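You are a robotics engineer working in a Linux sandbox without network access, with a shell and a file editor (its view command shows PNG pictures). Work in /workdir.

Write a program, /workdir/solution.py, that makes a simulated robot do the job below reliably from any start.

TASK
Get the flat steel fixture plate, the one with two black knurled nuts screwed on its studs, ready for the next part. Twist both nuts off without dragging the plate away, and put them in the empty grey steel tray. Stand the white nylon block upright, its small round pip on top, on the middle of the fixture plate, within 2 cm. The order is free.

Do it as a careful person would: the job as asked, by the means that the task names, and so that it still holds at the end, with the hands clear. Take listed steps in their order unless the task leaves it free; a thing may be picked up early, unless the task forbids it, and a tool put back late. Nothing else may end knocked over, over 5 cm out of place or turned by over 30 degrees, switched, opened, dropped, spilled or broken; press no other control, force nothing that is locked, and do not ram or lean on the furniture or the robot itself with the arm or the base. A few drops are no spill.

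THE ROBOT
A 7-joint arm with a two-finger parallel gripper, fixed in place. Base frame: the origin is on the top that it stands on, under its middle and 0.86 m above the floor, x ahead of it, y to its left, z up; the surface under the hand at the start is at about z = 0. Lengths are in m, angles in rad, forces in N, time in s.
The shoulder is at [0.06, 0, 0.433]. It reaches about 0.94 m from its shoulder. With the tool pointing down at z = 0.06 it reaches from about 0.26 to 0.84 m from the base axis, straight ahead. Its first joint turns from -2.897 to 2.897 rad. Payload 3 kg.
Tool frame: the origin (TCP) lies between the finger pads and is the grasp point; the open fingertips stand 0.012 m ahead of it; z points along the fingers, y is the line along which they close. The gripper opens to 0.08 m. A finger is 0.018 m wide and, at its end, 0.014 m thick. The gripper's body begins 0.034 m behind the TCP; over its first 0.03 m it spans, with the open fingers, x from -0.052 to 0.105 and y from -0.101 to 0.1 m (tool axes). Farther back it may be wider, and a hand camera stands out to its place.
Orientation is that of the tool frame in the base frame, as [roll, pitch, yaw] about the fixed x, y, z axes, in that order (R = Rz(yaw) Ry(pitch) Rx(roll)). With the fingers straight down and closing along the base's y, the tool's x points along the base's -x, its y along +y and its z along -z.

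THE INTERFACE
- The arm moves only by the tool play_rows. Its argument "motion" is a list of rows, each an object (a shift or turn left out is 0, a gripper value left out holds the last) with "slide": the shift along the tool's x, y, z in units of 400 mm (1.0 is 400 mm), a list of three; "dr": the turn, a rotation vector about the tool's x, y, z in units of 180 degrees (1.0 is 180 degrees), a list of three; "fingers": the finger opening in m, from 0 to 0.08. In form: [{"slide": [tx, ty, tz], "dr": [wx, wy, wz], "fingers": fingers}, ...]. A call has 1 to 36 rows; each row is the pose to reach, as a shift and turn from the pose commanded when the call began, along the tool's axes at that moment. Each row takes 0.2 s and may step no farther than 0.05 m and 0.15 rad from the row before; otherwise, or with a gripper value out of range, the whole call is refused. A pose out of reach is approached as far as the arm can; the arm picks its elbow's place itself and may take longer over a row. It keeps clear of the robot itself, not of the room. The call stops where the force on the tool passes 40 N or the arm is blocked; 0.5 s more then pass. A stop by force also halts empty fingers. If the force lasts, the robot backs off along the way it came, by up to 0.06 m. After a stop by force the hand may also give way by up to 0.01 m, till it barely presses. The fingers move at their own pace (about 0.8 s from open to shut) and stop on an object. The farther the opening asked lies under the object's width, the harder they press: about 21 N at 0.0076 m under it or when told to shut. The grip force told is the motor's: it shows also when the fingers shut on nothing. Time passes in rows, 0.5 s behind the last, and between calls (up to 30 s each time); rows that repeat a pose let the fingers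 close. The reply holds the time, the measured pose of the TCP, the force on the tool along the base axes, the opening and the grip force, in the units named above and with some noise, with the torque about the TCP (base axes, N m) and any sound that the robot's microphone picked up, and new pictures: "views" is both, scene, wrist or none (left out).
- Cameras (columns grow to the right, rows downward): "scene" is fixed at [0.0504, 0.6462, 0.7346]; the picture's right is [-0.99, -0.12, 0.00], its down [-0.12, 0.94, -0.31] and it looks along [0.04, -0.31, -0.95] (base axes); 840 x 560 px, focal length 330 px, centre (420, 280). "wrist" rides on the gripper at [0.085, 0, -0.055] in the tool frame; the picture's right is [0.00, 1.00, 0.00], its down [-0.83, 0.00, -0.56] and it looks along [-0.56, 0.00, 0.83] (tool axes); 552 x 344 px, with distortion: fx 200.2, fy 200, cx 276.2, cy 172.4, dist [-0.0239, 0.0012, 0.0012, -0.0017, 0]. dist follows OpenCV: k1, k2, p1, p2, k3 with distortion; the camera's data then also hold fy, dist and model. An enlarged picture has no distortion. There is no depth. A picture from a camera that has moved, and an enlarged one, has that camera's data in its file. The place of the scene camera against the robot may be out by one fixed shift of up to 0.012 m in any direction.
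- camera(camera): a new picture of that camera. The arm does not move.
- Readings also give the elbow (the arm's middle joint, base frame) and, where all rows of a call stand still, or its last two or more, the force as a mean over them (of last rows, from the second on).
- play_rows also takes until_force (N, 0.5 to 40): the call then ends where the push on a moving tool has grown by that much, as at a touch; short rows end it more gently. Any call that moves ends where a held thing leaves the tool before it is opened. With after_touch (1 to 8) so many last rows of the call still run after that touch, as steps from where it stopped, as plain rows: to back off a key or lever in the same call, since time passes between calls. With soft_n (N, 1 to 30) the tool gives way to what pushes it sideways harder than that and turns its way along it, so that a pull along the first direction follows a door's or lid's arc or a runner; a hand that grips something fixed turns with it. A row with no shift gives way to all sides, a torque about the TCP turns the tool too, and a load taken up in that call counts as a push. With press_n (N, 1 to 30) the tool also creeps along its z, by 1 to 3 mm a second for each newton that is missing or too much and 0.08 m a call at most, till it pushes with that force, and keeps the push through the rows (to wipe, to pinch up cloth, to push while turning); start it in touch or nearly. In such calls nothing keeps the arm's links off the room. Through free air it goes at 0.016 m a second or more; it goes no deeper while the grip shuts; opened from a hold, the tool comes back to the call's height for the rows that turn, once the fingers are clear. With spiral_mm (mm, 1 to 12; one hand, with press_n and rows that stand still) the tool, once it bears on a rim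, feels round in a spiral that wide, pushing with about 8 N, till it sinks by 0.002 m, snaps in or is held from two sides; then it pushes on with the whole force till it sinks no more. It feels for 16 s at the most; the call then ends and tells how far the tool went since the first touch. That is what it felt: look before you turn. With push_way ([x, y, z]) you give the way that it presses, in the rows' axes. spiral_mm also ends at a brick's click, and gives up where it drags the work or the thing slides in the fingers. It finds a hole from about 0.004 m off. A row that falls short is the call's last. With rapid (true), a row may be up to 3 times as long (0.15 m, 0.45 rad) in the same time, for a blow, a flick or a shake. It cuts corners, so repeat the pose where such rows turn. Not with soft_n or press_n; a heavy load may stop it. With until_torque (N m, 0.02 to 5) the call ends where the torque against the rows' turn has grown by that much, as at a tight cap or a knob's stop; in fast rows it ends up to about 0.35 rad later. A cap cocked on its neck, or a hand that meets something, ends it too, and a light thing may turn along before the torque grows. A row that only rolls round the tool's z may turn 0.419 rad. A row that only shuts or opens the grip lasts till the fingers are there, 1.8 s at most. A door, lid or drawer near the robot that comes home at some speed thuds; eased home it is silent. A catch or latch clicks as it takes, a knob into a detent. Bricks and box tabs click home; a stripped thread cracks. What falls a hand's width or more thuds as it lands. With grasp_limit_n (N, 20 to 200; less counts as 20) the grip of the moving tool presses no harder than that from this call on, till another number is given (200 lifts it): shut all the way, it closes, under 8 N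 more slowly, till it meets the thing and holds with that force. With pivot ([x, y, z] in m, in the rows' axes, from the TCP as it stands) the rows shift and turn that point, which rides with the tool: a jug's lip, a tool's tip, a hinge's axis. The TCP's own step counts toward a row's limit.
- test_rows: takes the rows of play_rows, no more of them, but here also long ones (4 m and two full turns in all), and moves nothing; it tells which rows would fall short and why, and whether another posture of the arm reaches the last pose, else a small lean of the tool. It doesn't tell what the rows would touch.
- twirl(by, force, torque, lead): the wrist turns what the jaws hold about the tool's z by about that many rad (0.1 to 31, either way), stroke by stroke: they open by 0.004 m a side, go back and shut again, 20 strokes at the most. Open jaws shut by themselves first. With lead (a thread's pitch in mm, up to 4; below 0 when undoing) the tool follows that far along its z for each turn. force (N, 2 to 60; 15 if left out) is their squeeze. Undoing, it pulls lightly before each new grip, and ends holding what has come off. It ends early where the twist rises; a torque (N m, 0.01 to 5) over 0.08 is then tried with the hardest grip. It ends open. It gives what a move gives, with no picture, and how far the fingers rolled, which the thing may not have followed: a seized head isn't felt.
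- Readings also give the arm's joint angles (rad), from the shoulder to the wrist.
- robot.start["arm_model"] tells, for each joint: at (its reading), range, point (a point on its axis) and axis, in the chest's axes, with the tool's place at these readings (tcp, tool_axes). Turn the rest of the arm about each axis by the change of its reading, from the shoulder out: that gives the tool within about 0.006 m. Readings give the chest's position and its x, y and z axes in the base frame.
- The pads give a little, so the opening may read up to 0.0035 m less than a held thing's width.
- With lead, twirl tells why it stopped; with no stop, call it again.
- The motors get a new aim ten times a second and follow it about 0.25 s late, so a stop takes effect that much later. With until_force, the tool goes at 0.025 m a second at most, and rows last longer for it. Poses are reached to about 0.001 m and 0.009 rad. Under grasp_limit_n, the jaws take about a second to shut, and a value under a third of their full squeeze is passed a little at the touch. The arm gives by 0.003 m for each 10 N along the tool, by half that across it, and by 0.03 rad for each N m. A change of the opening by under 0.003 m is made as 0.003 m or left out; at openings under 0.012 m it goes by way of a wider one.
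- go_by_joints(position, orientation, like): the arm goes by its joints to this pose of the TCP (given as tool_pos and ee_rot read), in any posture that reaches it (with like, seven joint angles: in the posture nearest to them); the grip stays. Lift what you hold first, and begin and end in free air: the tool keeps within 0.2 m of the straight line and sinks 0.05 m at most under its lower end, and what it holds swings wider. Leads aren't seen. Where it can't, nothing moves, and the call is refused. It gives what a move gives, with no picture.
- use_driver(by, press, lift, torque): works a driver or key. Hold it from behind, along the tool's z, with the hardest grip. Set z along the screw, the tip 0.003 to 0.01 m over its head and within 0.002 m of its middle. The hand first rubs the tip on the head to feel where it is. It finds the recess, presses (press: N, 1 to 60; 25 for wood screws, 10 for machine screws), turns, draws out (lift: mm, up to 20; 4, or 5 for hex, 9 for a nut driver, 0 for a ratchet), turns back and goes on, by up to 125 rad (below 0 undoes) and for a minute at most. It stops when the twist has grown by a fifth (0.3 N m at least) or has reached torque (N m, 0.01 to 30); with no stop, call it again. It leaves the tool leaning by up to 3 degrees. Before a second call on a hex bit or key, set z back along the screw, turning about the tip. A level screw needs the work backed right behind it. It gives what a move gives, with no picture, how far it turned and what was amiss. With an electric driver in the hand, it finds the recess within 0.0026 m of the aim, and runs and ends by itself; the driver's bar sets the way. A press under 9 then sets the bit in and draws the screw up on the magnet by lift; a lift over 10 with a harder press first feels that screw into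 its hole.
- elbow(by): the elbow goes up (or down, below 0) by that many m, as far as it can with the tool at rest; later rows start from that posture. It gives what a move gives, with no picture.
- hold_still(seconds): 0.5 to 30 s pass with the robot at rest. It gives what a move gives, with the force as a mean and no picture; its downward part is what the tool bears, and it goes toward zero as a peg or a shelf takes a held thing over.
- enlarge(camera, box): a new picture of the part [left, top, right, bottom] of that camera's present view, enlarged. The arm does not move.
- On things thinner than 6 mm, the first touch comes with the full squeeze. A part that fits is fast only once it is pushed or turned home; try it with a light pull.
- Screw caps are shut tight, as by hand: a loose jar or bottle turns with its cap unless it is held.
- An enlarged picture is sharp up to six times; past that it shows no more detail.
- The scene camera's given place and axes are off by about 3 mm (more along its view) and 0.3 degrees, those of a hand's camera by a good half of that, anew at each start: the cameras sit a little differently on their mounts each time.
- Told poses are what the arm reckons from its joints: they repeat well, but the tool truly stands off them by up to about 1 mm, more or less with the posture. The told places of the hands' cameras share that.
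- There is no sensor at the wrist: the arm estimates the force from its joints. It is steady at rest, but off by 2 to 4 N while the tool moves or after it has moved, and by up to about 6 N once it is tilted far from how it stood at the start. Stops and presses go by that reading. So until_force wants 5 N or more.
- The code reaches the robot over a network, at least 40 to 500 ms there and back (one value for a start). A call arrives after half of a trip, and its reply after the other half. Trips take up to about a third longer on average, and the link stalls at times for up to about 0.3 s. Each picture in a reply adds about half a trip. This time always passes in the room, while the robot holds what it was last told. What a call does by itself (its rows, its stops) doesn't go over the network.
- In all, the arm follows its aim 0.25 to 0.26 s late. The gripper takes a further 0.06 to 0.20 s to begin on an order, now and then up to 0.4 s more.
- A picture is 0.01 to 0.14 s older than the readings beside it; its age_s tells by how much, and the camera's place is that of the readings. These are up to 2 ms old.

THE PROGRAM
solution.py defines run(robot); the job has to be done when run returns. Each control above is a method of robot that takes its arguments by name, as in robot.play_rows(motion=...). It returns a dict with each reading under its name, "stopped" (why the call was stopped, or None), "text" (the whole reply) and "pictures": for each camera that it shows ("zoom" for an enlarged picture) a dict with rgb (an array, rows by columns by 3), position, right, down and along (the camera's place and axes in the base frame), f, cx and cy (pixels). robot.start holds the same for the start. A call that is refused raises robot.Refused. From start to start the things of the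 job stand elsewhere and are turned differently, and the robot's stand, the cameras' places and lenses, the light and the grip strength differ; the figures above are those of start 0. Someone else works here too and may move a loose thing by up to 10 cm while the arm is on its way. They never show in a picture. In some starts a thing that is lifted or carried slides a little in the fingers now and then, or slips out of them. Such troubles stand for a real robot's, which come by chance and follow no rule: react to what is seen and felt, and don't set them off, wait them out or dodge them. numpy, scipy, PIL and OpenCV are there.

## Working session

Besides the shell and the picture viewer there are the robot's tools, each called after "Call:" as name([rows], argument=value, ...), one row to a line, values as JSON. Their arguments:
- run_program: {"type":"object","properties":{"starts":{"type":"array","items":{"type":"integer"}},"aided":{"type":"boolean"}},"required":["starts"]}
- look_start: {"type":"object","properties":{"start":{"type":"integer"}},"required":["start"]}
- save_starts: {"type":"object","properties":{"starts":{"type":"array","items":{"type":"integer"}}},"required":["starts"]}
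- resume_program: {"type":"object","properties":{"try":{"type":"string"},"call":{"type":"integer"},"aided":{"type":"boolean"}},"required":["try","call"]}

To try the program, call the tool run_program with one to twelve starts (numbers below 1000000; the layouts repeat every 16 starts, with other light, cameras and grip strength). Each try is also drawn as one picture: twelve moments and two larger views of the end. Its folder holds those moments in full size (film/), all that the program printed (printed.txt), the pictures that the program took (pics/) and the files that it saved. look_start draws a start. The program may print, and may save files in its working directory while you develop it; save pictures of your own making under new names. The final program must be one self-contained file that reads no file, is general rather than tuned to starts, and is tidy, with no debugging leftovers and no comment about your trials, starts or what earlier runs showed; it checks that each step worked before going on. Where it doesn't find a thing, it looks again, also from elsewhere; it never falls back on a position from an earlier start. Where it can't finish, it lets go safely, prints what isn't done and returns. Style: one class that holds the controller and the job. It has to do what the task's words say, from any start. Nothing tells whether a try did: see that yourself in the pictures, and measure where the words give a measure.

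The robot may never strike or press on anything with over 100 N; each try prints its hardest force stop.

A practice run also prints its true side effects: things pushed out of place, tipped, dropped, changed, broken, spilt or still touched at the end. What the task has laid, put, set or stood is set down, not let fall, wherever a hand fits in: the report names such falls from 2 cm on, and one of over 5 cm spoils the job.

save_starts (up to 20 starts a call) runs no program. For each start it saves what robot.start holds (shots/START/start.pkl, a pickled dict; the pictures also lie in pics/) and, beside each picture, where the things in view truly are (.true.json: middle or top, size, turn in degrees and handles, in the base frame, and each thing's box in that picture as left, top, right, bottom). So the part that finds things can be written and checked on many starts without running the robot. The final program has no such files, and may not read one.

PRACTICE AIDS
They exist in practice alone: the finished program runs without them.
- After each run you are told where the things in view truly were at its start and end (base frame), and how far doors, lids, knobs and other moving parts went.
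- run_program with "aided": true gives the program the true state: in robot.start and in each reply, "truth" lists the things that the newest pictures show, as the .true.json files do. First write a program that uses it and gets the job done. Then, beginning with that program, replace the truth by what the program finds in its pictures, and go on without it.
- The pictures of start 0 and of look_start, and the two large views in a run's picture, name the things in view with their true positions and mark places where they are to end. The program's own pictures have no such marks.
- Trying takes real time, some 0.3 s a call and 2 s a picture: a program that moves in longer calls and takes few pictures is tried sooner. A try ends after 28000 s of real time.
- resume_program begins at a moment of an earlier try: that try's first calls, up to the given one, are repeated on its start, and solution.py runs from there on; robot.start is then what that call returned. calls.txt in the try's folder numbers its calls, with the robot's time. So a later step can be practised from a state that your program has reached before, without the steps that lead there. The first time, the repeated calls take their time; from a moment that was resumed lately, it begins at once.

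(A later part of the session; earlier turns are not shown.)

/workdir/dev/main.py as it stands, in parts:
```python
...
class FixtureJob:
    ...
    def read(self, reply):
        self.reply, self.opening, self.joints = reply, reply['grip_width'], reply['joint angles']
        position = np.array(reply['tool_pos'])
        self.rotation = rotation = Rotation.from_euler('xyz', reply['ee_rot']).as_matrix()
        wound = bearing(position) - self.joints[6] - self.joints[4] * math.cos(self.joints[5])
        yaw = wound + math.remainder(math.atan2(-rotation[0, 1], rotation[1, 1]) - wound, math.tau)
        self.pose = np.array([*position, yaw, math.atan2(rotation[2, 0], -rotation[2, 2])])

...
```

```bash
cd /workdir && awk 'length>120' dev/main.py | head; wc -l dev/main.py; cat dev/main.py | sed -n 1,330p
```

```text
911 dev/main.py
"""Twists the two nuts off the fixture plate, lays them in the grey tray and stands the nylon block on the plate.

A thing's pose is [x, y, z of its foot, yaw]. The hand's pose is [x, y, z, yaw, lean]: the hand camera looks
towards yaw, and lean tips the hand about the line along which the fingers close, raising the camera.
"""
import contextlib
import functools
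import itertools
import math
from types import SimpleNamespace as Record

import cv2
import numpy as np
from numpy.linalg import norm
from scipy import ndimage
from scipy.spatial.transform import Rotation


def corners(x, y, z):
    return np.array(list(itertools.product(x, y, z)), float)


def block_turned(about_x, about_y):
    """The shape of the block when it has turned over so far; its pip lies along the third axis of its frame."""
    frame = Rotation.from_euler('xy', [about_x, about_y]).as_matrix()
    points = corners((-0.025, 0.025), (-0.015, 0.015), (-BLOCK_HEIGHT / 2, BLOCK_HEIGHT / 2)) @ frame.T
    return Record(name='nylon block', cue=WHITE, points=points - [0, 0, points[:, 2].min()], frame=frame)


# The things. A cue weighs how lightness, warmth and any change of lightness step from outside an outline to inside.
PLATE_TOP, TRAY_FLOOR, STUD_TOP, BLOCK_HEIGHT = 0.02, 0.004, 0.045, 0.044
NUT_SEAT, NUT_WIDTH, PITCH = 0.028, 0.028, 0.00175
STUDS = np.array([[-0.04, 0, 0], [0.04, 0, 0]])
RING = [(NUT_WIDTH / 2 * math.cos(a), NUT_WIDTH / 2 * math.sin(a)) for a in np.arange(24) * math.pi / 12]
WHITE, BLACK = (1, -0.5, 0), (-1, -0.5, 1)
PLATE = Record(name='fixture plate', cue=(0, -1.6, 0.5), points=corners((-0.07, 0.07), (-0.045, 0.045), (PLATE_TOP,)))
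TRAY = Record(name='grey tray', cue=(0, -2, 0), points=corners((-0.1, 0.1), (-0.065, 0.065), (0, 0.04)))
NUT = Record(name='nut', cue=BLACK, points=np.array([[a, b, z] for a, b in RING for z in (0, 0.02)]))
NUT_ON_SIDE = Record(name='nut', cue=BLACK,
                     points=np.array([[x, a, b + NUT_WIDTH / 2] for a, b in RING for x in (-0.01, 0.01)]))
NUTS = (NUT, NUT_ON_SIDE)
BLOCKS = (block_turned(0, 0), block_turned(math.pi / 2, 0), block_turned(0, math.pi / 2))
LEANING_BLOCKS = tuple(block_turned(*angles) for tilt in np.arange(-7, 8) * math.pi / 16 if tilt
                       for angles in ((tilt, 0), (0, tilt), (math.pi / 2, tilt)))

# The robot.
SHOULDER = np.array([0.06, 0.0, 0.433])
UPPER_ARM, FOREARM, FOREARM_CRANK, WRIST_OFFSET, HAND_LENGTH = 0.3265, 0.3925, 0.21, 0.088, 0.207
WRIST_TURNS, MID_TURN, HALF_STROKE = (-1.95, 3.5), 0.5, 1.8
LEANS, TIP, UPRIGHT = np.arange(-5, 11) / 10, 1.3, 0.99
WIDE_OPEN, RELEASE, EMPTY, NUT_GRIP = 0.08, 0.01, 0.012, 0.014
TOUCH_N, PULL_N, JAM_NM = 6, 5, 0.3
HOME = np.array([0.42, 0.22, 0.36])
CARRY_HEIGHT, TRAVEL_HEIGHT, LOOK_HEIGHT, SEARCH_HEIGHT = 0.085, 0.17, 0.25, 0.33
CELL, STEPS = 0.003, 36
UP = np.array([0.0, 0.0, 1.0])
UNDER_WRIST = corners(np.linspace(-0.05, 0.05, 9), np.linspace(-0.05, 0.05, 9), [-0.055])


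def placed(points, poses):
    """The points of a thing in the base frame, for one pose or for many."""
    poses = np.asarray(poses, float)[..., None, :]
    cos, sin = np.cos(poses[..., 3]), np.sin(poses[..., 3])
    x, y, z = np.asarray(points, float).T
    return np.stack([cos * x - sin * y, sin * x + cos * y, z + 0 * cos], -1) + poses[..., :3]


def covers(thing, point):
    """Whether the point lies within the thing's footprint."""
    local = placed([point[:3] - thing.pose[:3]], [0, 0, 0, -thing.pose[3]])[0]
    return bool(np.all(np.abs(local[:2]) < thing.shape.points[:, :2].max(0)))


def apart(a, b):
    return norm(a[:2] - b[:2])


def attitude(pose):
    cos, sin, cos_lean, sin_lean = math.cos(pose[3]), math.sin(pose[3]), math.cos(pose[4]), math.sin(pose[4])
    return np.array([[-cos * cos_lean, -sin, -cos * sin_lean],
                     [-sin * cos_lean, cos, -sin * sin_lean],
                     [sin_lean, 0, -cos_lean]])


def bearing(point):
    return math.atan2(point[1] - SHOULDER[1], point[0] - SHOULDER[0])


def outward(point):
    return np.array([math.cos(bearing(point)), math.sin(bearing(point)), 0])


def hand_pose(point, yaw, lean=0.0):
    """A pose of the hand, with the yaw wound as near to the middle of the wrist's range as it goes."""
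    middle = bearing(point) + sum(WRIST_TURNS) / 2
    return np.array([*point[:3], middle + math.remainder(yaw - middle, math.tau), lean])


def at_height(pose, height):
    return np.array([*pose[:2], height, *pose[3:]])


def posture(pose):
    """The arm at a pose, elbow up: its wrist's place, its spare reach, and the hand's roll and bend at the wrist."""
    frame, out = attitude(pose), outward(pose)
    across = (0.87 * out - 0.5 * UP) @ frame[:, :2]
    wrist = pose[:3] - frame @ [*(WRIST_OFFSET * across / norm(across)), HAND_LENGTH]
    span, turn = norm(wrist - SHOULDER), pose[3] - bearing(pose)
    dip = math.acos(min(1, (span ** 2 + FOREARM ** 2 - UPPER_ARM ** 2) / (2 * span * FOREARM)))
    dip += math.asin((SHOULDER - wrist)[2] / span) + FOREARM_CRANK
    return Record(wrist=wrist, spare=UPPER_ARM + FOREARM - span,
                  roll=turn + math.remainder(math.atan2(-across[1], -across[0]) - turn, math.tau),
                  bend=-frame[:, 2] @ (math.sin(dip) * out + math.cos(dip) * UP))


def strain(pose):
    """How hard a pose is for the arm: more as it stretches or its wrist straightens, infinite if out of reach."""
    arm = posture(pose)
    if arm.spare < 0.005 or arm.bend < -0.35 or not WRIST_TURNS[0] < arm.roll < WRIST_TURNS[1]:
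        return math.inf
    return 100 * max(0, 0.015 - arm.spare) + max(0, 0.15 - arm.bend) * (6 + 4 * abs(arm.roll - MID_TURN))


def drawn_in(pose):
    """The pose with the fingers straight down, and as much nearer to the robot as makes it easy to reach."""
    pose = np.array([*pose[:4], 0])
    while posture(pose).spare < 0.03:
        pose[:3] -= 0.01 * outward(pose)
    return pose


def leans_from(lean):
    """The leans at which a block can be put down: as it was taken, or tipped so that it settles on its next face."""
    return [other for other in (lean, lean - TIP, lean + TIP) if LEANS[0] - 0.05 < other < LEANS[-1] + 0.05]


def uprightness(direction, lean):
    """How far a direction in the tool frame points up when the hand leans so."""
    return attitude([0, 0, 0, 0, lean])[2] @ direction


def hand_parts(opening):
    """The fingers, the body, its back, the camera and the gap to be shut, each as eight corners in the tool frame."""
    def tapered(near, far):
        return np.stack([corners(*near), corners(*far)], 1).reshape(8, 3)
    gap = opening / 2
    fingers = [tapered(((-0.01, 0.01), (s * gap, s * (gap + 0.014)), (0.012,)),
                       ((-0.011, 0.011), (s * gap, s * (gap + 0.027)), (-0.034,))) for s in (-1, 1)]
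    body = tapered(((-0.018, 0.018), (-0.101, 0.101), (-0.034,)), ((-0.032, 0.032), (-0.101, 0.101), (-0.05,)))
    return fingers + [body, corners((-0.032, 0.032), (-0.101, 0.101), (-0.05, -0.1)),
                      corners((-0.052, 0), (-0.03, 0.03), (-0.05, -0.16)),
                      corners((0, 0.105), (-0.04, 0.04), (-0.049, -0.07)),
                      corners((-0.01, 0.01), (-gap, gap), (0, 0.012))]


@functools.lru_cache
def hand_points(opening):
    """Points all through the hand, in the tool frame."""
    points = []
    for part in np.reshape(hand_parts(opening), (-1, 2, 2, 2, 3)):
        counts = [2 + int(norm(np.diff(part, axis=axis), axis=-1).max() / 0.007) for axis in range(3)]
        points.append(np.einsum('ai,bj,ck,ijkn->abcn', *[np.linspace([1, 0], [0, 1], n) for n in counts], part))
    return np.vstack([part.reshape(-1, 3) for part in points])


def project(view, points):
    seen = (points - view.eye) @ (view.lens @ view.axes).T
    return seen[..., :2] / np.maximum(seen[..., 2:], 1e-3)


def camera_of(picture):
    return Record(eye=np.array(picture['position'], float),
                  axes=np.array([picture['right'], picture['down'], picture['along']], float),
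                  lens=np.array([[picture['f'], 0, picture['cx']], [0, picture['f'], picture['cy']], [0, 0, 1.0]]))


def outline_mask(view, points):
    mask = np.zeros(view.rgb.shape[:2], np.uint8)
    cv2.fillConvexPoly(mask, cv2.convexHull(np.clip(project(view, points), -2e4, 2e4).astype(np.int32)), 1)
    return mask


def make_view(picture, in_the_way, shift):
    """A picture with its camera and its tone (log lightness and warmth), which is NaN where the hand hides it."""
    view = camera_of(picture)
    view.rgb = picture['rgb']
    hand = np.max([outline_mask(view, part) for part in in_the_way], 0)
    view.hidden = cv2.dilate(hand, np.ones((2 * int(picture['f'] * 0.025) + 1,) * 2, np.uint8)) > 0
    view.eye = view.eye + shift
    log = np.log(cv2.GaussianBlur(view.rgb.astype(np.float32), (0, 0), 0.8) + 8)
    view.tone = np.dstack([log.mean(2), log[..., 0] - log[..., 2]])
    view.tone[view.hidden] = np.nan
    return view


def tone_at(view, pixels):
    return cv2.remap(view.tone, pixels.astype(np.float32), None, cv2.INTER_LINEAR,
                     borderMode=cv2.BORDER_CONSTANT, borderValue=(np.nan,) * 4)


def cue_of(shape, step):
    light, warmth, change = shape.cue
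    return np.tanh(light * step[..., 0] + warmth * step[..., 1] + change * np.abs(step[..., 0]))


def contrast(view, shape, poses, gap):
    """For poses close to each other: how well the tone steps as it should at 64 places round the outline."""
    pose = poses[len(poses) // 2]
    pixels = project(view, placed(shape.points, pose))
    hull = cv2.convexHull(pixels.astype(np.float32), returnPoints=False).ravel()
    hull = np.append(hull, hull[0])
    sides = np.diff(pixels[hull], axis=0)
    run = np.append(0, np.cumsum(norm(sides, axis=1)))
    stations = (np.arange(64) + 0.5) / 64 * run[-1]
    rim = np.stack([np.interp(stations, run, column) for column in shape.points[hull].T], 1)
    sides = sides[np.searchsorted(run, stations) - 1]
    width = max(1.8, gap * view.lens[0, 0] / max((pose[:3] - view.eye) @ view.axes[2], 0.03))
    inward = width * sides[:, ::-1] * [-1, 1] / norm(sides, axis=1, keepdims=True)
    edge = project(view, placed(rim, poses))
    return cue_of(shape, sum(tone_at(view, edge + k * inward) - tone_at(view, edge - k * inward)
                             for k in (0.35, 1)) / 2)


def fit(views, shape, pose, reach=0.016, free_height=False):
    """Moves the shape from a first guess until its outline lies best on the pictures."""
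    pose, five = np.array(pose, float), np.linspace(-1, 1, 5)
    turns = [0] if shape is NUT else five / norm(shape.points[:, :2], axis=1).max()
    moves = np.array(list(itertools.product(five, five, five if free_height else [0], turns)))
    while reach > 0.0003:
        poses = pose + moves * reach
        marks = np.hstack([contrast(view, shape, poses, reach * 0.7) for view in views])
        pose = poses[(np.nan_to_num(marks, nan=0.05).mean(1) - 0.002 * norm(moves, axis=1)).argmax()]
        reach *= 0.6
    marks = np.hstack([contrast(view, shape, pose[None], 0.003)[0] for view in views])
    known = np.sort(marks[np.isfinite(marks)]) if np.isfinite(marks).sum() > 9 else np.zeros(3)
    middle = shape.points.mean(0)
    core = placed(middle + 0.8 * (shape.points - middle), pose)
    insides = [np.vstack([view.tone[(outline_mask(view, core) > 0) & ~view.hidden], [0, 0]]) for view in views]
    *spreads, spread = (np.ptp(np.percentile(inside[:, 0], [10, 90])) for inside in (*insides, np.vstack(insides)))
    return Record(shape=shape, pose=pose, pip=UP, seen=np.isfinite(marks).mean(), score=known.mean(),
                  weakest=known[:len(known) // 3].mean(), warmth=np.median(np.vstack(insides)[:, 1]),
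                  spread=spread, shine=np.median(spreads))


def convincing(thing, seen=0.8):
    """The outline shows all round, and the thing is neither blue nor, if it is to be nylon, shiny."""
    if thing.seen < seen or thing.warmth < -0.4 or thing.shape.cue == WHITE and thing.shine > 1.0:
        return False
    return thing.score > 0.2 and thing.weakest > 0.09


def nut_like(thing):
    """A nut is dark all round, and its knurled side is much darker than its glossy end."""
    return thing.score > 0.36 and thing.spread > 0.4


def merit(thing):
    return thing.score + thing.weakest


def pip_of(views, block):
    """The way that the block's pip points, from the light and shade in the middle of the faces that may bear it."""
    def relief(side):
        ticks, frame = np.linspace(-0.008, 0.008, 17), block.shape.frame
        patch = corners(ticks, ticks, [side * BLOCK_HEIGHT / 2])
        points = placed(patch @ frame.T + block.shape.points.mean(0), block.pose)
        way = placed([side * frame[:, 2]], [0, 0, 0, block.pose[3]])[0]
        tones = [tone_at(view, project(view, points)[None])[0, :, 0] for view in views
                 if way @ (view.eye - points[0]) > 0.15 * norm(view.eye - points[0])]
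        bumps = [tone - patch @ np.linalg.pinv(patch) @ tone for tone in tones if np.isfinite(tone).all()]
        return max((np.ptp(np.percentile(bump, [3, 97])) for bump in bumps), default=0.1), way

    return max(map(relief, (1, -1)), key=lambda face: face[0])[1]


def guesses(view, shape, centre, span, count):
    """Rough poses at which a map of the bench, seen from above, shows all four sides of the shape."""
    length, width, _ = np.ptp(shape.points, axis=0)
    cell = min(0.005, width / 10)
    ticks = np.arange(-span, span, cell)
    grid = corners(ticks, ticks, [shape.points[:, 2].mean()])
    halves = round(length / 2 / cell), round(width / 2 / cell)
    found = []
    for yaw in np.linspace(0, math.pi, 18 if width > 0.05 else 6, endpoint=False):
        points = placed(grid, [*centre, yaw]).reshape(len(ticks), len(ticks), 3)
        tone = tone_at(view, project(view, points))
        sides = []
        for axis in (0, 1):
            step = np.nan_to_num(np.roll(tone, 2, axis) - np.roll(tone, -2, axis))
            step = cv2.blur(step, (3, 2 * halves[0] - 1) if axis else (2 * halves[1] - 1, 3))
            sides += [np.roll(cue_of(shape, s * step), -s * halves[axis], axis) for s in (-1, 1)]
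        score = np.mean(sides, 0) + np.sort(sides, 0)[:2].mean(0)
        peaks = (score == ndimage.maximum_filter(score, 2 * halves[1] + 1)) & (score > 0.1)
        found += [(value, np.array([*point[:2], centre[2], yaw])) for value, point in zip(score[peaks], points[peaks])]
    poses = []
    for _, pose in sorted(found, key=lambda entry: -entry[0]):
        if len(poses) < count and all(apart(pose, other) > 0.6 * width for other in poses):
            poses.append(pose)
    return poses


def best_fit(views, shapes, pose, reach=0.016):
    """The best of several shapes near a pose, each tried lengthways and crossways."""
    turns = (0, math.pi / 2) if len(shapes) > 1 else (0,)
    return max((fit(views, shape, pose + [0, 0, 0, turn], reach) for shape in shapes for turn in turns), key=merit)


def close_fit(views, shapes, pose, reach=0.016):
    """The best fit on close pictures; a block that lies well on none of its faces is tried leaning, too."""
    thing = best_fit(views, shapes, pose, reach)
    if shapes is BLOCKS and merit(thing) < 1:
        leaning = best_fit(views, LEANING_BLOCKS, pose, reach)
        if merit(leaning) > max(merit(thing), 0.4) + 0.2:
            return leaning
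    return thing


def surface_points(views):
    """Points on whatever stands on the bench, by sweeping a level plane through pictures from several places."""
    def detail(view):
        root = np.sqrt(view.rgb.astype(np.float32) + 4)
        return (cv2.GaussianBlur(root, (0, 0), 1) - cv2.GaussianBlur(root, (0, 0), 4)) * ~view.hidden[..., None]

    def overlap(a, b):
        return cv2.blur(cv2.transform(a * b, np.ones((1, 3), np.float32)), (7, 7))

    main, (first, *others) = views[0], [detail(view) for view in views]
    energy = overlap(first, first)
    energy += np.percentile(energy[~main.hidden], 15)
    to_ray = main.axes.T @ np.linalg.inv(main.lens)
```

```bash
cd /workdir && sed -n 331,640p dev/main.py
```

```text
    drops = 1 / np.arange(1 / (main.eye[2] + 0.03), 1 / (main.eye[2] - 0.16), 0.05)
    agreement = []
    for drop in drops:
        matches = []
        for view, other in zip(views[1:], others):
            warp = view.lens @ view.axes @ (np.eye(3) + np.outer(view.eye - main.eye, [0, 0, 1 / drop])) @ to_ray
            other = cv2.warpPerspective(other, warp, energy.shape[::-1], flags=cv2.INTER_LINEAR | cv2.WARP_INVERSE_MAP)
            matches.append(2 * overlap(first, other) / (energy + overlap(other, other)))
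        agreement.append((np.sum(matches, 0) - np.min(matches, 0)) / (len(matches) - 1))
    agreement = np.array(agreement)
    level, best = agreement.argmax(0), agreement.max(0)
    rival = np.where(np.abs(np.arange(len(drops))[:, None, None] - level) > 4, agreement, -1).max(0)
    sure = np.where((best > 0.5) & (best - rival > 0.12) & ~main.hidden, level + 1, 0).astype(np.int16)
    cv2.filterSpeckles(sure, 0, 60, 1)
    rows, columns = np.nonzero(cv2.erode(sure, np.ones((3, 3), np.uint8)))
    rays = np.stack([columns, rows, np.ones(len(rows))], 1) @ to_ray.T
    points = main.eye - rays / rays[:, 2:] * drops[level[rows, columns], None]
    return points[points[:, 2] > 0.01]


def free_space(points, centre):
    """A function that tells how far the nearest of some places is from the bench's clutter near the centre."""
    origin, size = np.array([centre[0] - 0.24, centre[1] - 0.24, 0]), np.array([160, 160, 70])
    cells = np.round((points - origin) / CELL).astype(int)
    cells = cells[np.all((cells[:, :2] >= 0) & (cells[:, :2] < size[:2]), 1)]
    tops = np.full(size[:2], -1)
    tops[0, 0] = 0
    np.maximum.at(tops, (cells[:, 0], cells[:, 1]), cells[:, 2])
    distance = ndimage.distance_transform_edt(np.arange(size[2]) > tops[..., None], sampling=CELL)
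    return lambda places: ndimage.map_coordinates(distance, ((places - origin) / CELL).T, order=1, cval=1).min()


def solid(thing):
    """Points on a thing of known shape, as clutter: the tray's rim, the plate with its studs, or a box round it."""
    low, high = thing.shape.points.min(0), thing.shape.points.max(0)
    x, y = (np.linspace(low[i], high[i], int((high[i] - low[i]) / 0.002)) for i in (0, 1))
    points = corners(x, y, high[2:])
    if thing.shape is TRAY:
        points = points[np.any(np.abs(points[:, :2]) > high[:2] - 0.004, 1)]
    if thing.shape is PLATE:
        points[norm(np.abs(points[:, :2]) - STUDS[1, :2], axis=1) < 0.006, 2] = STUD_TOP
    return placed(points, thing.pose)


class FixtureJob:
    def __init__(self, robot):
        self.robot = robot
        self.read(robot.start)
        picture = robot.start['pictures']['wrist']
        self.frame = np.array(picture['rgb'].shape[1::-1])
        self.camera = camera_of(picture)
        self.camera.eye = (self.camera.eye - self.pose[:3]) @ self.rotation
        self.camera.axes = self.camera.axes @ self.rotation
        self.camera_error = np.zeros(3)
        self.plate = self.tray = self.block = self.block_home = None
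        self.held = self.lost_at = self.doubted = self.clearance = None
        self.stored, self.blocked = [], []
        self.nuts_wanted, self.block_stands = 2, False

    # ---- moving ----

    def read(self, reply):
        self.reply, self.opening, self.joints = reply, reply['grip_width'], reply['joint angles']
        position = np.array(reply['tool_pos'])
        self.rotation = rotation = Rotation.from_euler('xyz', reply['ee_rot']).as_matrix()
        wound = bearing(position) - self.joints[6] - self.joints[4] * math.cos(self.joints[5])
        yaw = wound + math.remainder(math.atan2(-rotation[0, 1], rotation[1, 1]) - wound, math.tau)
        self.pose = np.array([*position, yaw, math.atan2(rotation[2, 0], -rotation[2, 2])])

    def rows(self, poses):
        return [{'slide': ((pose[:3] - self.pose[:3]) @ self.rotation / 0.4).tolist(),
                 'dr': (Rotation.from_matrix(self.rotation.T @ attitude(pose)).as_rotvec() / math.pi).tolist()}
                for pose in poses]

    def try_move(self, goal, step=0.045, **options):
        """Goes straight to the goal and tells whether the hand got there."""
        change = goal - self.pose
        count = max(1, math.ceil(norm(change[:3]) / step), math.ceil(norm(change[3:]) / 0.12))
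        path = np.linspace(self.pose, goal, count + 1)[1:]
        for part in np.array_split(path, max(math.ceil(count / 36), math.ceil(norm(change[3:]) / 2.8))):
            self.read(self.robot.play_rows(motion=self.rows(part), **options))
            miss = self.pose - part[-1]
            if self.reply['stopped'] or norm(miss[:3]) > 0.005 or norm(miss[3:]) > 0.025:
                return False
        return True

    def move(self, goal, step=0.045, **options):
        if not self.try_move(goal, step, **options):
            reason = self.reply['stopped']
            self.check_hold()
            self.blocked.append(goal)
            raise RuntimeError(f'the hand fell short of its aim ({reason})')
        self.check_hold()

    def roll(self, yaw, rest=0, **options):
        """Turns the hand on the spot to this yaw, and rests there for some rows."""
        turns = np.linspace(0, self.pose[3] - yaw, 2 + int(abs(self.pose[3] - yaw) / 0.4))
        motion = [{'dr': [0, 0, turn / math.pi]} for turn in (*turns[1:], *[turns[-1]] * rest)]
        self.read(self.robot.play_rows(motion=motion, **options))

    def travel(self, goal, height=TRAVEL_HEIGHT):
        """Goes to the goal by way of a safe height, and by an inner way where the straight one is out of reach."""
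        step = 0.03 if self.held else 0.045
        start, end = at_height(self.pose, max(height, self.pose[2])), at_height(goal, max(height, goal[2]))
        way = [start, end, goal]
        if min(posture(pose).spare for pose in np.linspace(start, end, 12)[1:-1]) < 0.005:
            top = max(start[2], end[2], TRAVEL_HEIGHT)
            way[:2] = [at_height(start, top), drawn_in(at_height(start, top)), drawn_in(at_height(end, top)),
                       at_height(end, top)]
        for pose in way:
            if norm(pose[:3] - self.pose[:3]) > 0.005 or norm(pose[3:] - self.pose[3:]) > 0.025:
                self.move(pose, step)

    def unwind(self, slack=0.35):
        """Where the elbow has swung out or the wrist has twisted, sets them right; the hand ends where it is."""
        if abs(self.joints[2]) > slack + max(self.joints[1], 0) or abs(self.joints[4]) > 4 * slack:
            like = [bearing(self.pose), 0.2, 0, 2.6, 0, 0.3, bearing(self.pose) - self.pose[3]]
            with contextlib.suppress(self.robot.Refused):
                self.read(self.robot.go_by_joints(position=self.reply['tool_pos'], orientation=self.reply['ee_rot'],
                                                  like=like))

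    def grip(self, opening):
        self.read(self.robot.play_rows(motion=[{'fingers': min(opening, WIDE_OPEN)}]))

    def leave_start(self):
        """Feels the way out into the open, with a step aside wherever something tall is in the way."""
        start = self.pose.copy()
        for aside in (0, -0.04, 0.04, -0.08, 0.08, -0.12, 0.12, -0.16):
            if aside:
                back = min(0.025, self.pose[0] - start[0] + 0.005)
                self.try_move(self.pose - [back, 0, 0, 0, 0], until_force=TOUCH_N)
                self.try_move(np.array([self.pose[0], *start[1:]]) + [0, aside, 0, 0, 0], 0.003, until_force=TOUCH_N)
            ahead = np.array([HOME[0] - 0.1, *self.pose[1:]])
            if self.pose[0] > ahead[0] or self.try_move(ahead, 0.003, until_force=TOUCH_N):
                self.move(np.array([*HOME, *self.pose[3:]]), until_force=TOUCH_N)
                return
        raise RuntimeError('the hand is hemmed in where it started')

    def room(self, pose, opening, clearance):
        """The gap between the clutter and the hand, the wrist and what is held; none if they meet the bench."""
        points = np.vstack([hand_points(round(opening, 3))] + ([self.held.points] if self.held else []))
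        points = np.vstack([pose[:3] + points @ attitude(pose).T, posture(pose).wrist + UNDER_WRIST])
        return clearance(points) if points[:, 2].min() > 0.001 else 0

    def choose(self, options, clearance, task):
        """Of (cost, pose, opening) options, the best one that is in reach and leaves room round the hand."""
        best = (math.inf, None, None)
        for cost, pose, opening in sorted(options, key=lambda option: option[0]):
            if cost < best[0]:
                cost += strain(pose) + strain(at_height(pose, TRAVEL_HEIGHT))
                cost += 3 * sum(apart(pose, aim) < 0.02 and norm((pose - aim)[3:]) < 0.15 for aim in self.blocked)
            if cost < best[0]:
                room = self.room(pose, opening, clearance)
                cost += 200 * max(0, 0.01 - room)
                if room > 0.001 and cost < best[0]:
                    best = (cost, pose, opening)
        if best[1] is None:
            raise RuntimeError(f'there is no room to {task}')
        return best[1:]

    # ---- looking ----

    def view(self, points=None, margin=0.25):
        """A picture from the hand, enlarged to the points if any are given."""
        centre, half = self.frame / 2, self.frame / 2
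        if points is not None:
            pixels = np.clip(project(self.camera, (points - self.pose[:3]) @ self.rotation), 0, self.frame)
            half = half * np.clip((1 + 2 * margin) * np.max(np.ptp(pixels, axis=0) / self.frame), 1 / 5, 1)
            centre = np.clip((pixels.min(0) + pixels.max(0)) / 2, half, self.frame - half)
        box = [int(round(edge)) for edge in (*(centre - half), *(centre + half))]
        picture = self.robot.enlarge(camera='wrist', box=box)['pictures']['zoom']
        parts = [self.pose[:3] + part @ self.rotation.T for part in hand_parts(self.opening)[:4]]
        if self.held:
            parts.append(self.pose[:3] + self.held.points @ self.rotation.T)
        return make_view(picture, parts, self.rotation @ self.camera_error)

    def view_of(self, thing):
        return self.view(placed(thing.shape.points, thing.pose))

    def go_over(self, point, height, turn=0.0, back=0.0):
        """Takes the hand over a point or a little short of it, as near as it gets with ease and in the open."""
        pose = hand_pose([*point[:2], height], bearing(point) + turn)
        pose[:3] = placed([[-back, 0, 0]], pose[:4])[0]
        pose[0] = max(pose[0], HOME[0] / 2)
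        self.travel(drawn_in(pose), min(height, TRAVEL_HEIGHT))
        self.unwind()

    def survey(self, point, span, twist=0.0):
        """Enlarged views of a patch of the bench from three sides."""
        patch = placed([[*(np.array(spoke) * 2 * span / NUT_WIDTH), 0] for spoke in RING], [*point[:2], 0, 0])
        turns, views = (-1.3, 0.8, 2.9), []
        for turn in turns if self.pose[3] - bearing(self.pose) < turns[1] else turns[::-1]:
            self.go_over(point, 0.2, turn + twist, 0.05)
            views.append(self.view(patch, 0))
        return views

    def ground(self, point):
        """The height at which a loose thing would lie at this point."""
        if self.plate and covers(self.plate, point):
            return PLATE_TOP
        return TRAY_FLOOR if self.tray and covers(self.tray, point) else 0.0

    def spot(self, views, shapes, centre, span):
        """Things of these shapes that the views seem to show, the likeliest first."""
        loose, tried, things = len(shapes) > 1, [], []
        for view, foot in itertools.product(views, (0.0, PLATE_TOP) if loose else (0.0,)):
            for pose in guesses(view, shapes[0], [*centre[:2], foot], span, 14 if loose else 5):
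                pose[2] = self.ground(pose) if loose else 0
                if abs(pose[2] - foot) < 0.01 and all(apart(pose, other) > 0.008 for other in tried):
                    tried.append(pose)
                    things.append(best_fit(views, shapes, pose))
        distinct = []
        for thing in sorted(things, key=merit, reverse=True):
            if thing.seen > 0.6 and thing.score > 0.15 and all(apart(thing.pose, t.pose) > 0.022 for t in distinct):
                distinct.append(thing)
        return distinct

    def find(self, shapes, near):
        """Looks all round from over a likely place, then from elsewhere, and enlarges what might be the thing."""
        for place in (near, HOME, (near[:3] + HOME) / 2 + [0.08, -0.08, 0]):
            for turn in (0, 1.5, 3.1, -1.5):
                self.go_over(place, SEARCH_HEIGHT, turn)
                likely = [thing for thing in self.spot([self.view()], shapes, place, 0.6) if thing.weakest > 0.04]
                for thing in likely[:3]:
                    thing = close_fit([self.view_of(thing)], shapes, thing.pose, 0.01)
                    if convincing(thing, 0.95):
                        return thing
        raise RuntimeError(f'the {shapes[0].name} was not found')

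    def find_stray_nut(self, known):
        """Searches outwards from where a nut was last held."""
        centre = self.plate.pose if self.lost_at is None else self.lost_at
        ring = [(0.17 * math.cos(angle), 0.17 * math.sin(angle), 0) for angle in np.arange(6) * math.pi / 3]
        for point in placed([(0, 0, 0), *ring, (0, 0, 0)], [*centre[:2], 0, bearing(centre)]):
            for nut in self.spot(self.survey(point, 0.13), NUTS, point, 0.14):
                if nut_like(nut) and convincing(nut, 0.6) and all(apart(nut.pose, k.pose) > 0.022 for k in known):
                    return nut
        self.nuts_wanted -= 1
        raise RuntimeError('a nut that was lost was not found')

    def look_again(self, thing, height, turn=0.0):
        """A fresh pose of the plate or the tray, which may have been moved, and the view that gave it."""
        for _ in range(3):
            self.go_over(thing.pose, height, turn)
            view = self.view_of(thing)
            fresh = fit([view], thing.shape, thing.pose)
            if convincing(fresh, 0.6):
                return fresh, view
            thing = self.find((thing.shape,), thing.pose)
        raise RuntimeError(f'the {thing.shape.name} does not show clearly')

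    def still_there(self, thing):
        """The thing as it shows from close by, or None if it seems gone and no second search has put it there."""
        fresh = fit([self.view_of(thing)], thing.shape, thing.pose, 0.003)
        if convincing(fresh, 0.2):
            return fresh
        confirmed = self.doubted and apart(self.doubted.pose, thing.pose) < 0.005
        self.doubted = thing
        return thing if confirmed else None

    def calibrate(self):
        """Finds how far the hand camera is off its told place, from two opposite views of the plate."""
        for _ in range(3):
            places, rotations = [], []
            for turn in (-0.6, math.pi - 0.6):
                self.plate, view = self.look_again(self.plate, TRAVEL_HEIGHT, turn)
                places.append(fit([view], PLATE, self.plate.pose, 0.008, free_height=True).pose[:3])
                rotations.append(self.rotation)
            true = np.mean(places, 0) * [1, 1, 0]
            error = np.mean([(true - place) @ rotation for place, rotation in zip(places, rotations)], 0)
            if norm(error) < 0.012:
                self.camera_error = error
                return

    def scan(self, thing):
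        """Maps the clutter round a loose thing, and gives a closer fit of it."""
        patch = placed(corners((-0.14, 0.14), (-0.14, 0.14), (0.02,)), [*thing.pose[:3], bearing(thing.pose)])
        self.go_over(thing.pose, LOOK_HEIGHT)
        front, views = self.pose.copy(), []
        for shift in ((-0.05, 0), (-0.05, -0.05), (0, 0), (-0.05, 0.05), (-0.1, 0)):
            self.move(np.array([*placed([[*shift, 0]], front[:4])[0], *front[3:]]))
            views.append(self.view(patch, 0.05))
        fresh = fit(views, thing.shape, thing.pose, 0.006)
        pose = fresh.pose if convincing(fresh, 0.6) else thing.pose
        points = surface_points(views)
        local = placed(points - pose[:3], [0, 0, 0, -pose[3]])
        points = points[np.any(np.abs(local[:, :2]) > thing.shape.points[:, :2].max(0) + 0.013, 1)]
        self.clearance = free_space(np.vstack([points, solid(self.plate), solid(self.tray)]), pose)
        return Record(shape=thing.shape, pose=pose, pip=thing.pip)

    def nuts_on_studs(self):
        across = math.remainder(self.plate.pose[3] - bearing(self.plate.pose), math.pi) + math.pi / 2
        self.plate, view = self.look_again(self.plate, TRAVEL_HEIGHT, across)
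        seats = placed(STUDS + NUT_SEAT * UP, self.plate.pose)
        return [Record(shape=NUT, pose=np.append(seat, 0), pip=UP, stud=stud) for stud, seat in zip(STUDS, seats)
                if max(fit([view], NUT, [*(seat + rise * UP), 0], 0.002).score for rise in (0, 0.01)) > 0.52]

    def nuts_in_tray(self):
        self.tray, _ = self.look_again(self.tray, LOOK_HEIGHT)
        nuts = self.spot(self.survey(self.tray.pose, 0.11), NUTS, self.tray.pose, 0.12)
        return [nut for nut in nuts if covers(self.tray, nut.pose) and nut_like(nut)][:2]

    def look_at_block(self):
        """Finds the block, how it rests and the way that its pip points."""
        for twist in (0, 0, -0.5, 0.5):
            rough, self.block = self.block or self.find(BLOCKS, self.plate.pose), None
            views = self.survey(rough.pose, 0.07, twist)
            block = close_fit(views, BLOCKS, at_height(rough.pose, self.ground(rough.pose)))
            if convincing(block, 0.6):
                block.pip = pip_of(views, block)
```

```bash
cd /workdir && sed -n 641,940p dev/main.py
```

```text
                return block
        raise RuntimeError('the block does not show clearly')

    # ---- handling ----

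    def take(self, thing):
        """Shuts the fingers on the thing and notes how it sits in them."""
        self.grip(0)
        self.lost_at = self.pose[:3].copy()
        points = (placed(thing.shape.points, thing.pose) - self.pose[:3]) @ self.rotation
        if not EMPTY < self.opening < np.ptp(points[:, 1]) + 0.008:
            raise RuntimeError(f'the fingers missed the {thing.shape.name}')
        self.held = Record(shape=thing.shape, points=points, pip=thing.pip @ self.rotation, lean=self.pose[4])

    def check_hold(self):
        if self.held and self.reply['stopped']:
            self.grip(0)
        if self.held and self.opening < EMPTY:
            name, self.held, self.lost_at = self.held.shape.name, None, self.pose[:3].copy()
            raise RuntimeError(f'the {name} slipped out of the fingers')

    def lifts_free(self, start):
        """Whether what was taken at the start pose comes up with a light pull; if not, the hand goes back down."""
        self.try_move(at_height(self.pose, self.pose[2] + 0.02), 0.002, until_force=TOUCH_N)
        self.check_hold()
        if self.pose[2] > start[2] + 0.012:
            return True
        self.try_move(at_height(self.pose, start[2]), 0.002, until_force=2 * TOUCH_N)
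        return False

    def release(self):
        self.held = None
        self.grip(self.opening + RELEASE)

    def resting_height(self, yaw, lean, surface):
        """The height of the hand at which what it holds touches a surface."""
        return surface - (self.held.points @ attitude([0, 0, 0, yaw, lean]).T)[:, 2].min()

    def set_down(self, goal):
        """Lowers what is held until it touches, lets go of it and rises."""
        for _ in range(2):
            self.try_move(at_height(goal, goal[2] - 0.008), 0.002, until_force=TOUCH_N)
            self.check_hold()
            if self.pose[2] < goal[2] + 0.002:
                break
        if self.pose[2] > goal[2] + 0.016:
            self.blocked.append(goal)
            self.move(at_height(goal, goal[2] + 0.05), 0.02)
            return False
        self.release()
        self.move(at_height(self.pose, self.pose[2] + 0.06), 0.015)
        return True

    def grasps(self, thing):
        """Ways to take a thing: best square to it, from straight above, and so that its pip can be brought up."""
        points, height = placed(thing.shape.points, thing.pose), thing.shape.points[:, 2].max()
        for quarter, skew in itertools.product(range(4), (0, -0.2, 0.2, -0.4, 0.4)):
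            yaw = thing.pose[3] + quarter * math.pi / 2 + skew
            length, width, _ = np.ptp(points @ attitude([0, 0, 0, yaw, 0]), axis=0)
            for lean, up, aside in itertools.product(LEANS, (0, 0.18 * height), (0,) if skew else (0, -0.2, 0.2)):
                point = placed([[aside * length, 0, max(0.015, height - 0.02) + up]], [*thing.pose[:3], yaw])[0]
                pose = hand_pose(point, yaw, lean)
                if ((points - point) @ attitude(pose)[:, 2]).min() > -0.031:
                    rise = max(uprightness(thing.pip @ attitude(pose), other) for other in leans_from(lean))
                    cost = 8 * (1 - rise) + 2 * abs(lean) + 60 * up + 3 * abs(aside) + 5 * abs(skew) + 10 * width
                    for play in (0.024, 0.012):
                        yield cost - 30 * play, pose, min(width + play, WIDE_OPEN)

    def pick_up(self, thing):
        thing = self.scan(thing)
        goal, opening = self.choose(self.grasps(thing), self.clearance, f'take the {thing.shape.name}')
        self.grip(opening)
        self.travel(at_height(goal, TRAVEL_HEIGHT))
        self.move(at_height(goal, goal[2] + 0.06), until_force=TOUCH_N)
        fresh = self.still_there(thing)
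        if not fresh:
            raise RuntimeError(f'the {thing.shape.name} is no longer where it was')
        goal[:2] += (fresh.pose - thing.pose)[:2]
        thing.pose = fresh.pose
        self.move(at_height(goal, self.pose[2]))
        self.move(goal, 0.003, until_force=TOUCH_N)
        self.take(thing)
        if not self.lifts_free(goal):
            self.release()
            self.blocked.append(goal)
            raise RuntimeError(f'the {thing.shape.name} does not come up')

    def carry(self, goal):
        """Carries what is held to over the goal, no higher than the things on the way ask for."""
        for height in np.arange(max(CARRY_HEIGHT, goal[2] + 0.045), LOOK_HEIGHT, 0.02):
            way = np.linspace(at_height(self.pose, height), at_height(goal, height), 40)
            if min(self.room(pose, self.opening, self.clearance) for pose in way) > 0.012:
                break
        self.travel(at_height(goal, height), height)

    # ---- the job ----

    def reach_for_nut(self, nut):
        """Brings the open fingers round a nut that is on its stud."""
        if posture(hand_pose(nut.pose, 0)).bend < 0.15:
            self.go_over(nut.pose, TRAVEL_HEIGHT, MID_TURN)
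            self.unwind(0)
        self.grip(NUT_WIDTH + 0.024)
        self.travel(hand_pose(nut.pose[:3] + (NUT_GRIP + 0.045) * UP, self.pose[3]))
        plate = self.still_there(self.plate)
        if not plate:
            raise RuntimeError('the plate is no longer where it was')
        nut.pose[:2] = placed([nut.stud], plate.pose)[0, :2]
        self.move(hand_pose(nut.pose[:3] + NUT_GRIP * UP, self.pose[3]), 0.003, until_force=TOUCH_N)

    def unscrew(self, nut):
        """Twists a nut off. The first stroke holds the plate down; the others pull lightly, to feel it come free."""
        first, last = (bearing(nut.pose) + MID_TURN + turn for turn in (-HALF_STROKE, HALF_STROKE))
        push = dict(press_n=2 * PULL_N)
        for _ in range(24):
            start = np.array([*nut.pose[:3] + NUT_GRIP * UP, first, 0])
            self.roll(first)
            self.move(start)
            self.take(nut)
            self.roll(last, rest=5, **push)
            if self.reply['stopped']:
                self.check_hold()
                self.roll(self.pose[3] - 0.3, rest=5, **push)
            if self.pose[2] > start[2] + 0.0035 and self.lifts_free(start):
                return
            nut.pose[2] += PITCH * (self.pose[3] - first) / math.tau
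            push = dict(press_n=PULL_N, push_way=[0, 0, -1], until_torque=JAM_NM)
            self.release()
        raise RuntimeError('the nut still holds on its stud')

    def lead_away(self, nut):
        """Starts a freed nut on its way to the tray: beside the other stud, if that is in the way, not over it."""
        self.clearance = free_space(np.vstack([solid(self.plate), solid(self.tray)]), self.pose)
        self.roll(bearing(nut.pose) + MID_TURN)
        other, beside = placed([-nut.stud, -nut.stud + 0.7 * np.cross(nut.stud, UP)], self.plate.pose)
        if apart(other, self.tray.pose) < apart(nut.pose, self.tray.pose):
            self.carry(hand_pose(beside, self.pose[3]))

    def places_in_tray(self):
        """Ways to lay the held nut in the tray: best at the near end, so that the other can be reached too."""
        spots = corners(np.linspace(-0.076, 0.076, 39), np.linspace(-0.032, 0.032, 9), (0,))
        along = self.tray.pose[3] - math.pi * round((self.tray.pose[3] - bearing(self.tray.pose)) / math.pi)
        for turn, lean in itertools.product((0, -0.4, 0.4, -0.8, 0.8, math.pi), np.arange(8) / 10):
            yaw = along + math.pi + turn
            height = max(self.resting_height(yaw, lean, TRAY_FLOOR), TRAY_FLOOR + 0.014 + 0.004 * lean)
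            for local, spot in zip(spots, placed(spots, self.tray.pose)):
                if all(apart(spot, nut.pose) > 0.033 for nut in self.stored):
                    cost = 2 * lean + 0.1 * abs(turn) + 25 * apart(spot, SHOULDER) + 3 * abs(local[1])
                    for up in (0, 0.008):
                        yield cost + 120 * up, hand_pose([*spot[:2], height + up], yaw, lean), self.opening + RELEASE

    def store_nut(self):
        for _ in range(4):
            clearance = free_space(np.vstack([solid(thing) for thing in (self.tray, *self.stored)]), self.tray.pose)
            goal, _ = self.choose(self.places_in_tray(), clearance, 'lay the nut in the tray')
            self.carry(goal)
            if self.still_there(self.tray) and self.set_down(goal):
                self.lost_at = goal[:3]
                return
            self.stored = self.nuts_in_tray()
        raise RuntimeError('the nut could not be set down in the tray')

    def lay_aside(self):
        """Sets what is held down on free bench: with its pip up if the hand can lean so far, else towards the robot."""
        known = [self.pose[:3], self.plate.pose[:3], self.tray.pose[:3]]
        known += [] if self.block_home is None else [self.block_home]
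        spots = [np.mean(mix, 0) for mix in itertools.combinations_with_replacement(known, 7)]
        options = []
        for spot, turn, lean in itertools.product(spots, range(12), leans_from(self.held.lean)):
            if apart(spot, self.pose) < 0.17:
                yaw = turn * math.pi / 6
                pose = hand_pose([*spot[:2], self.resting_height(yaw, lean, 0.002)], yaw, lean)
                cost = (outward(pose) - 10 * UP) @ attitude(pose) @ self.held.pip + 0.2 * abs(pose[3] - self.pose[3])
                cost += 8 * apart(spot, self.pose) + 12 * abs(apart(spot, SHOULDER) - 0.58)
                options.append((cost, pose, self.opening + RELEASE))
        goal, _ = self.choose(options, self.clearance, f'set the {self.held.shape.name} down')
        self.carry(goal)
        if not self.set_down(goal):
            raise RuntimeError(f'the {self.held.shape.name} could not be set down')

    def stand_block(self):
        """Sets the block down between the studs, with the fingers across the plate."""
        lean, nudge = self.held.lean, 0.0
        for next_nudge in (0.008, -0.008, 0.014, -0.014, 0):
            poses = [hand_pose(self.plate.pose, self.plate.pose[3] + turn, lean) for turn in (0, math.pi)]
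            goal = min(poses, key=lambda pose: abs(pose[3] - self.pose[3]) + 5 * strain(at_height(pose, CARRY_HEIGHT)))
            middle = (self.held.points @ attitude(goal).T).mean(0)
            goal[:2] = placed([[nudge, 0, 0]], self.plate.pose)[0, :2] - middle[:2]
            goal[2] = self.resting_height(goal[3], lean, PLATE_TOP)
            self.carry(goal)
            if not self.still_there(self.plate):
                self.plate, _ = self.look_again(self.plate, TRAVEL_HEIGHT)
            elif self.set_down(goal):
                self.block = Record(pose=self.plate.pose)
                return
            else:
                nudge = next_nudge
        raise RuntimeError('the block could not be set down on the plate')

    def take_next(self):
        """Looks at how things stand, and takes hold of the next thing that is not where it should be."""
        if not self.plate:
            self.plate = self.find((PLATE,), HOME)
            self.calibrate()
        self.tray = self.tray or self.find((TRAY,), self.plate.pose)
        self.stored = self.nuts_in_tray()
        fixed = self.nuts_on_studs()
        if len(fixed) + len(self.stored) < self.nuts_wanted:
            self.pick_up(self.find_stray_nut(fixed + self.stored))
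        elif fixed:
            nut = min(fixed, key=lambda nut: apart(nut.pose, self.tray.pose))
            self.reach_for_nut(nut)
            self.unscrew(nut)
            self.lead_away(nut)
        else:
            block = self.look_at_block()
            self.block_stands = block.pip[2] > UPRIGHT and apart(block.pose, self.plate.pose) < 0.015
            if self.block_home is None:
                self.block_home = block.pose[:3]
            if not self.block_stands:
                self.pick_up(block)

    def deliver(self):
        if self.held.shape.cue == BLACK:
            self.store_nut()
        elif uprightness(self.held.pip, self.held.lean) > UPRIGHT:
            self.stand_block()
        else:
            self.lay_aside()

    def get_clear(self):
        """Takes the hand up, open if it holds nothing, and unwinds the arm if it has become twisted."""
        if not self.held and self.opening < WIDE_OPEN - 0.015:
            self.release()
        if self.pose[2] < TRAVEL_HEIGHT - 0.005:
            self.try_move(at_height(self.pose, TRAVEL_HEIGHT), until_force=TOUCH_N)
        if self.pose[2] > CARRY_HEIGHT + 0.04:
            self.unwind()

    def let_go(self):
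        """Sets down what is still held: on free bench if that can be done, else on whatever is under the hand."""
        if self.held and not self.attempt(self.lay_aside) and self.held:
            self.try_move(at_height(self.pose, self.resting_height(*self.pose[3:], -0.005)), 0.003, until_force=TOUCH_N)
            self.held = None
        self.get_clear()

    def attempt(self, step):
        """Does a step, and tells whether it went through."""
        try:
            step()
        except (RuntimeError, self.robot.Refused) as trouble:
            print(f'Setback: {trouble}.')
            return False
        return True

    def run(self):
        if self.attempt(self.leave_start):
            for _ in range(STEPS):
                if not self.attempt(self.deliver if self.held else self.take_next):
                    self.attempt(self.get_clear)
                elif self.block_stands:
                    break
            self.attempt(self.let_go)
        undone = ([] if len(self.stored) == 2 else ['the two nuts are not both in the tray']) + (
            [] if self.block_stands else ['the block does not stand on the middle of the plate'])
        print(f"Not done: {'; '.join(undone)}." if undone else
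              'Done: both nuts lie in the tray and the block stands on the middle of the plate.')


def run(robot):
    FixtureJob(robot).run()
```

```bash
cd /workdir && cp dev/main.py solution.py && cp dev/main.py dev/main_024.py && python3 -c "import ast,sys; ast.parse(open('solution.py').read()); print('ok')" && (python3 -m pyflakes solution.py 2>/dev/null || true) && grep -n "open(\|pickle\|truth\|\.save\|imwrite" solution.py
```

```text
ok
```

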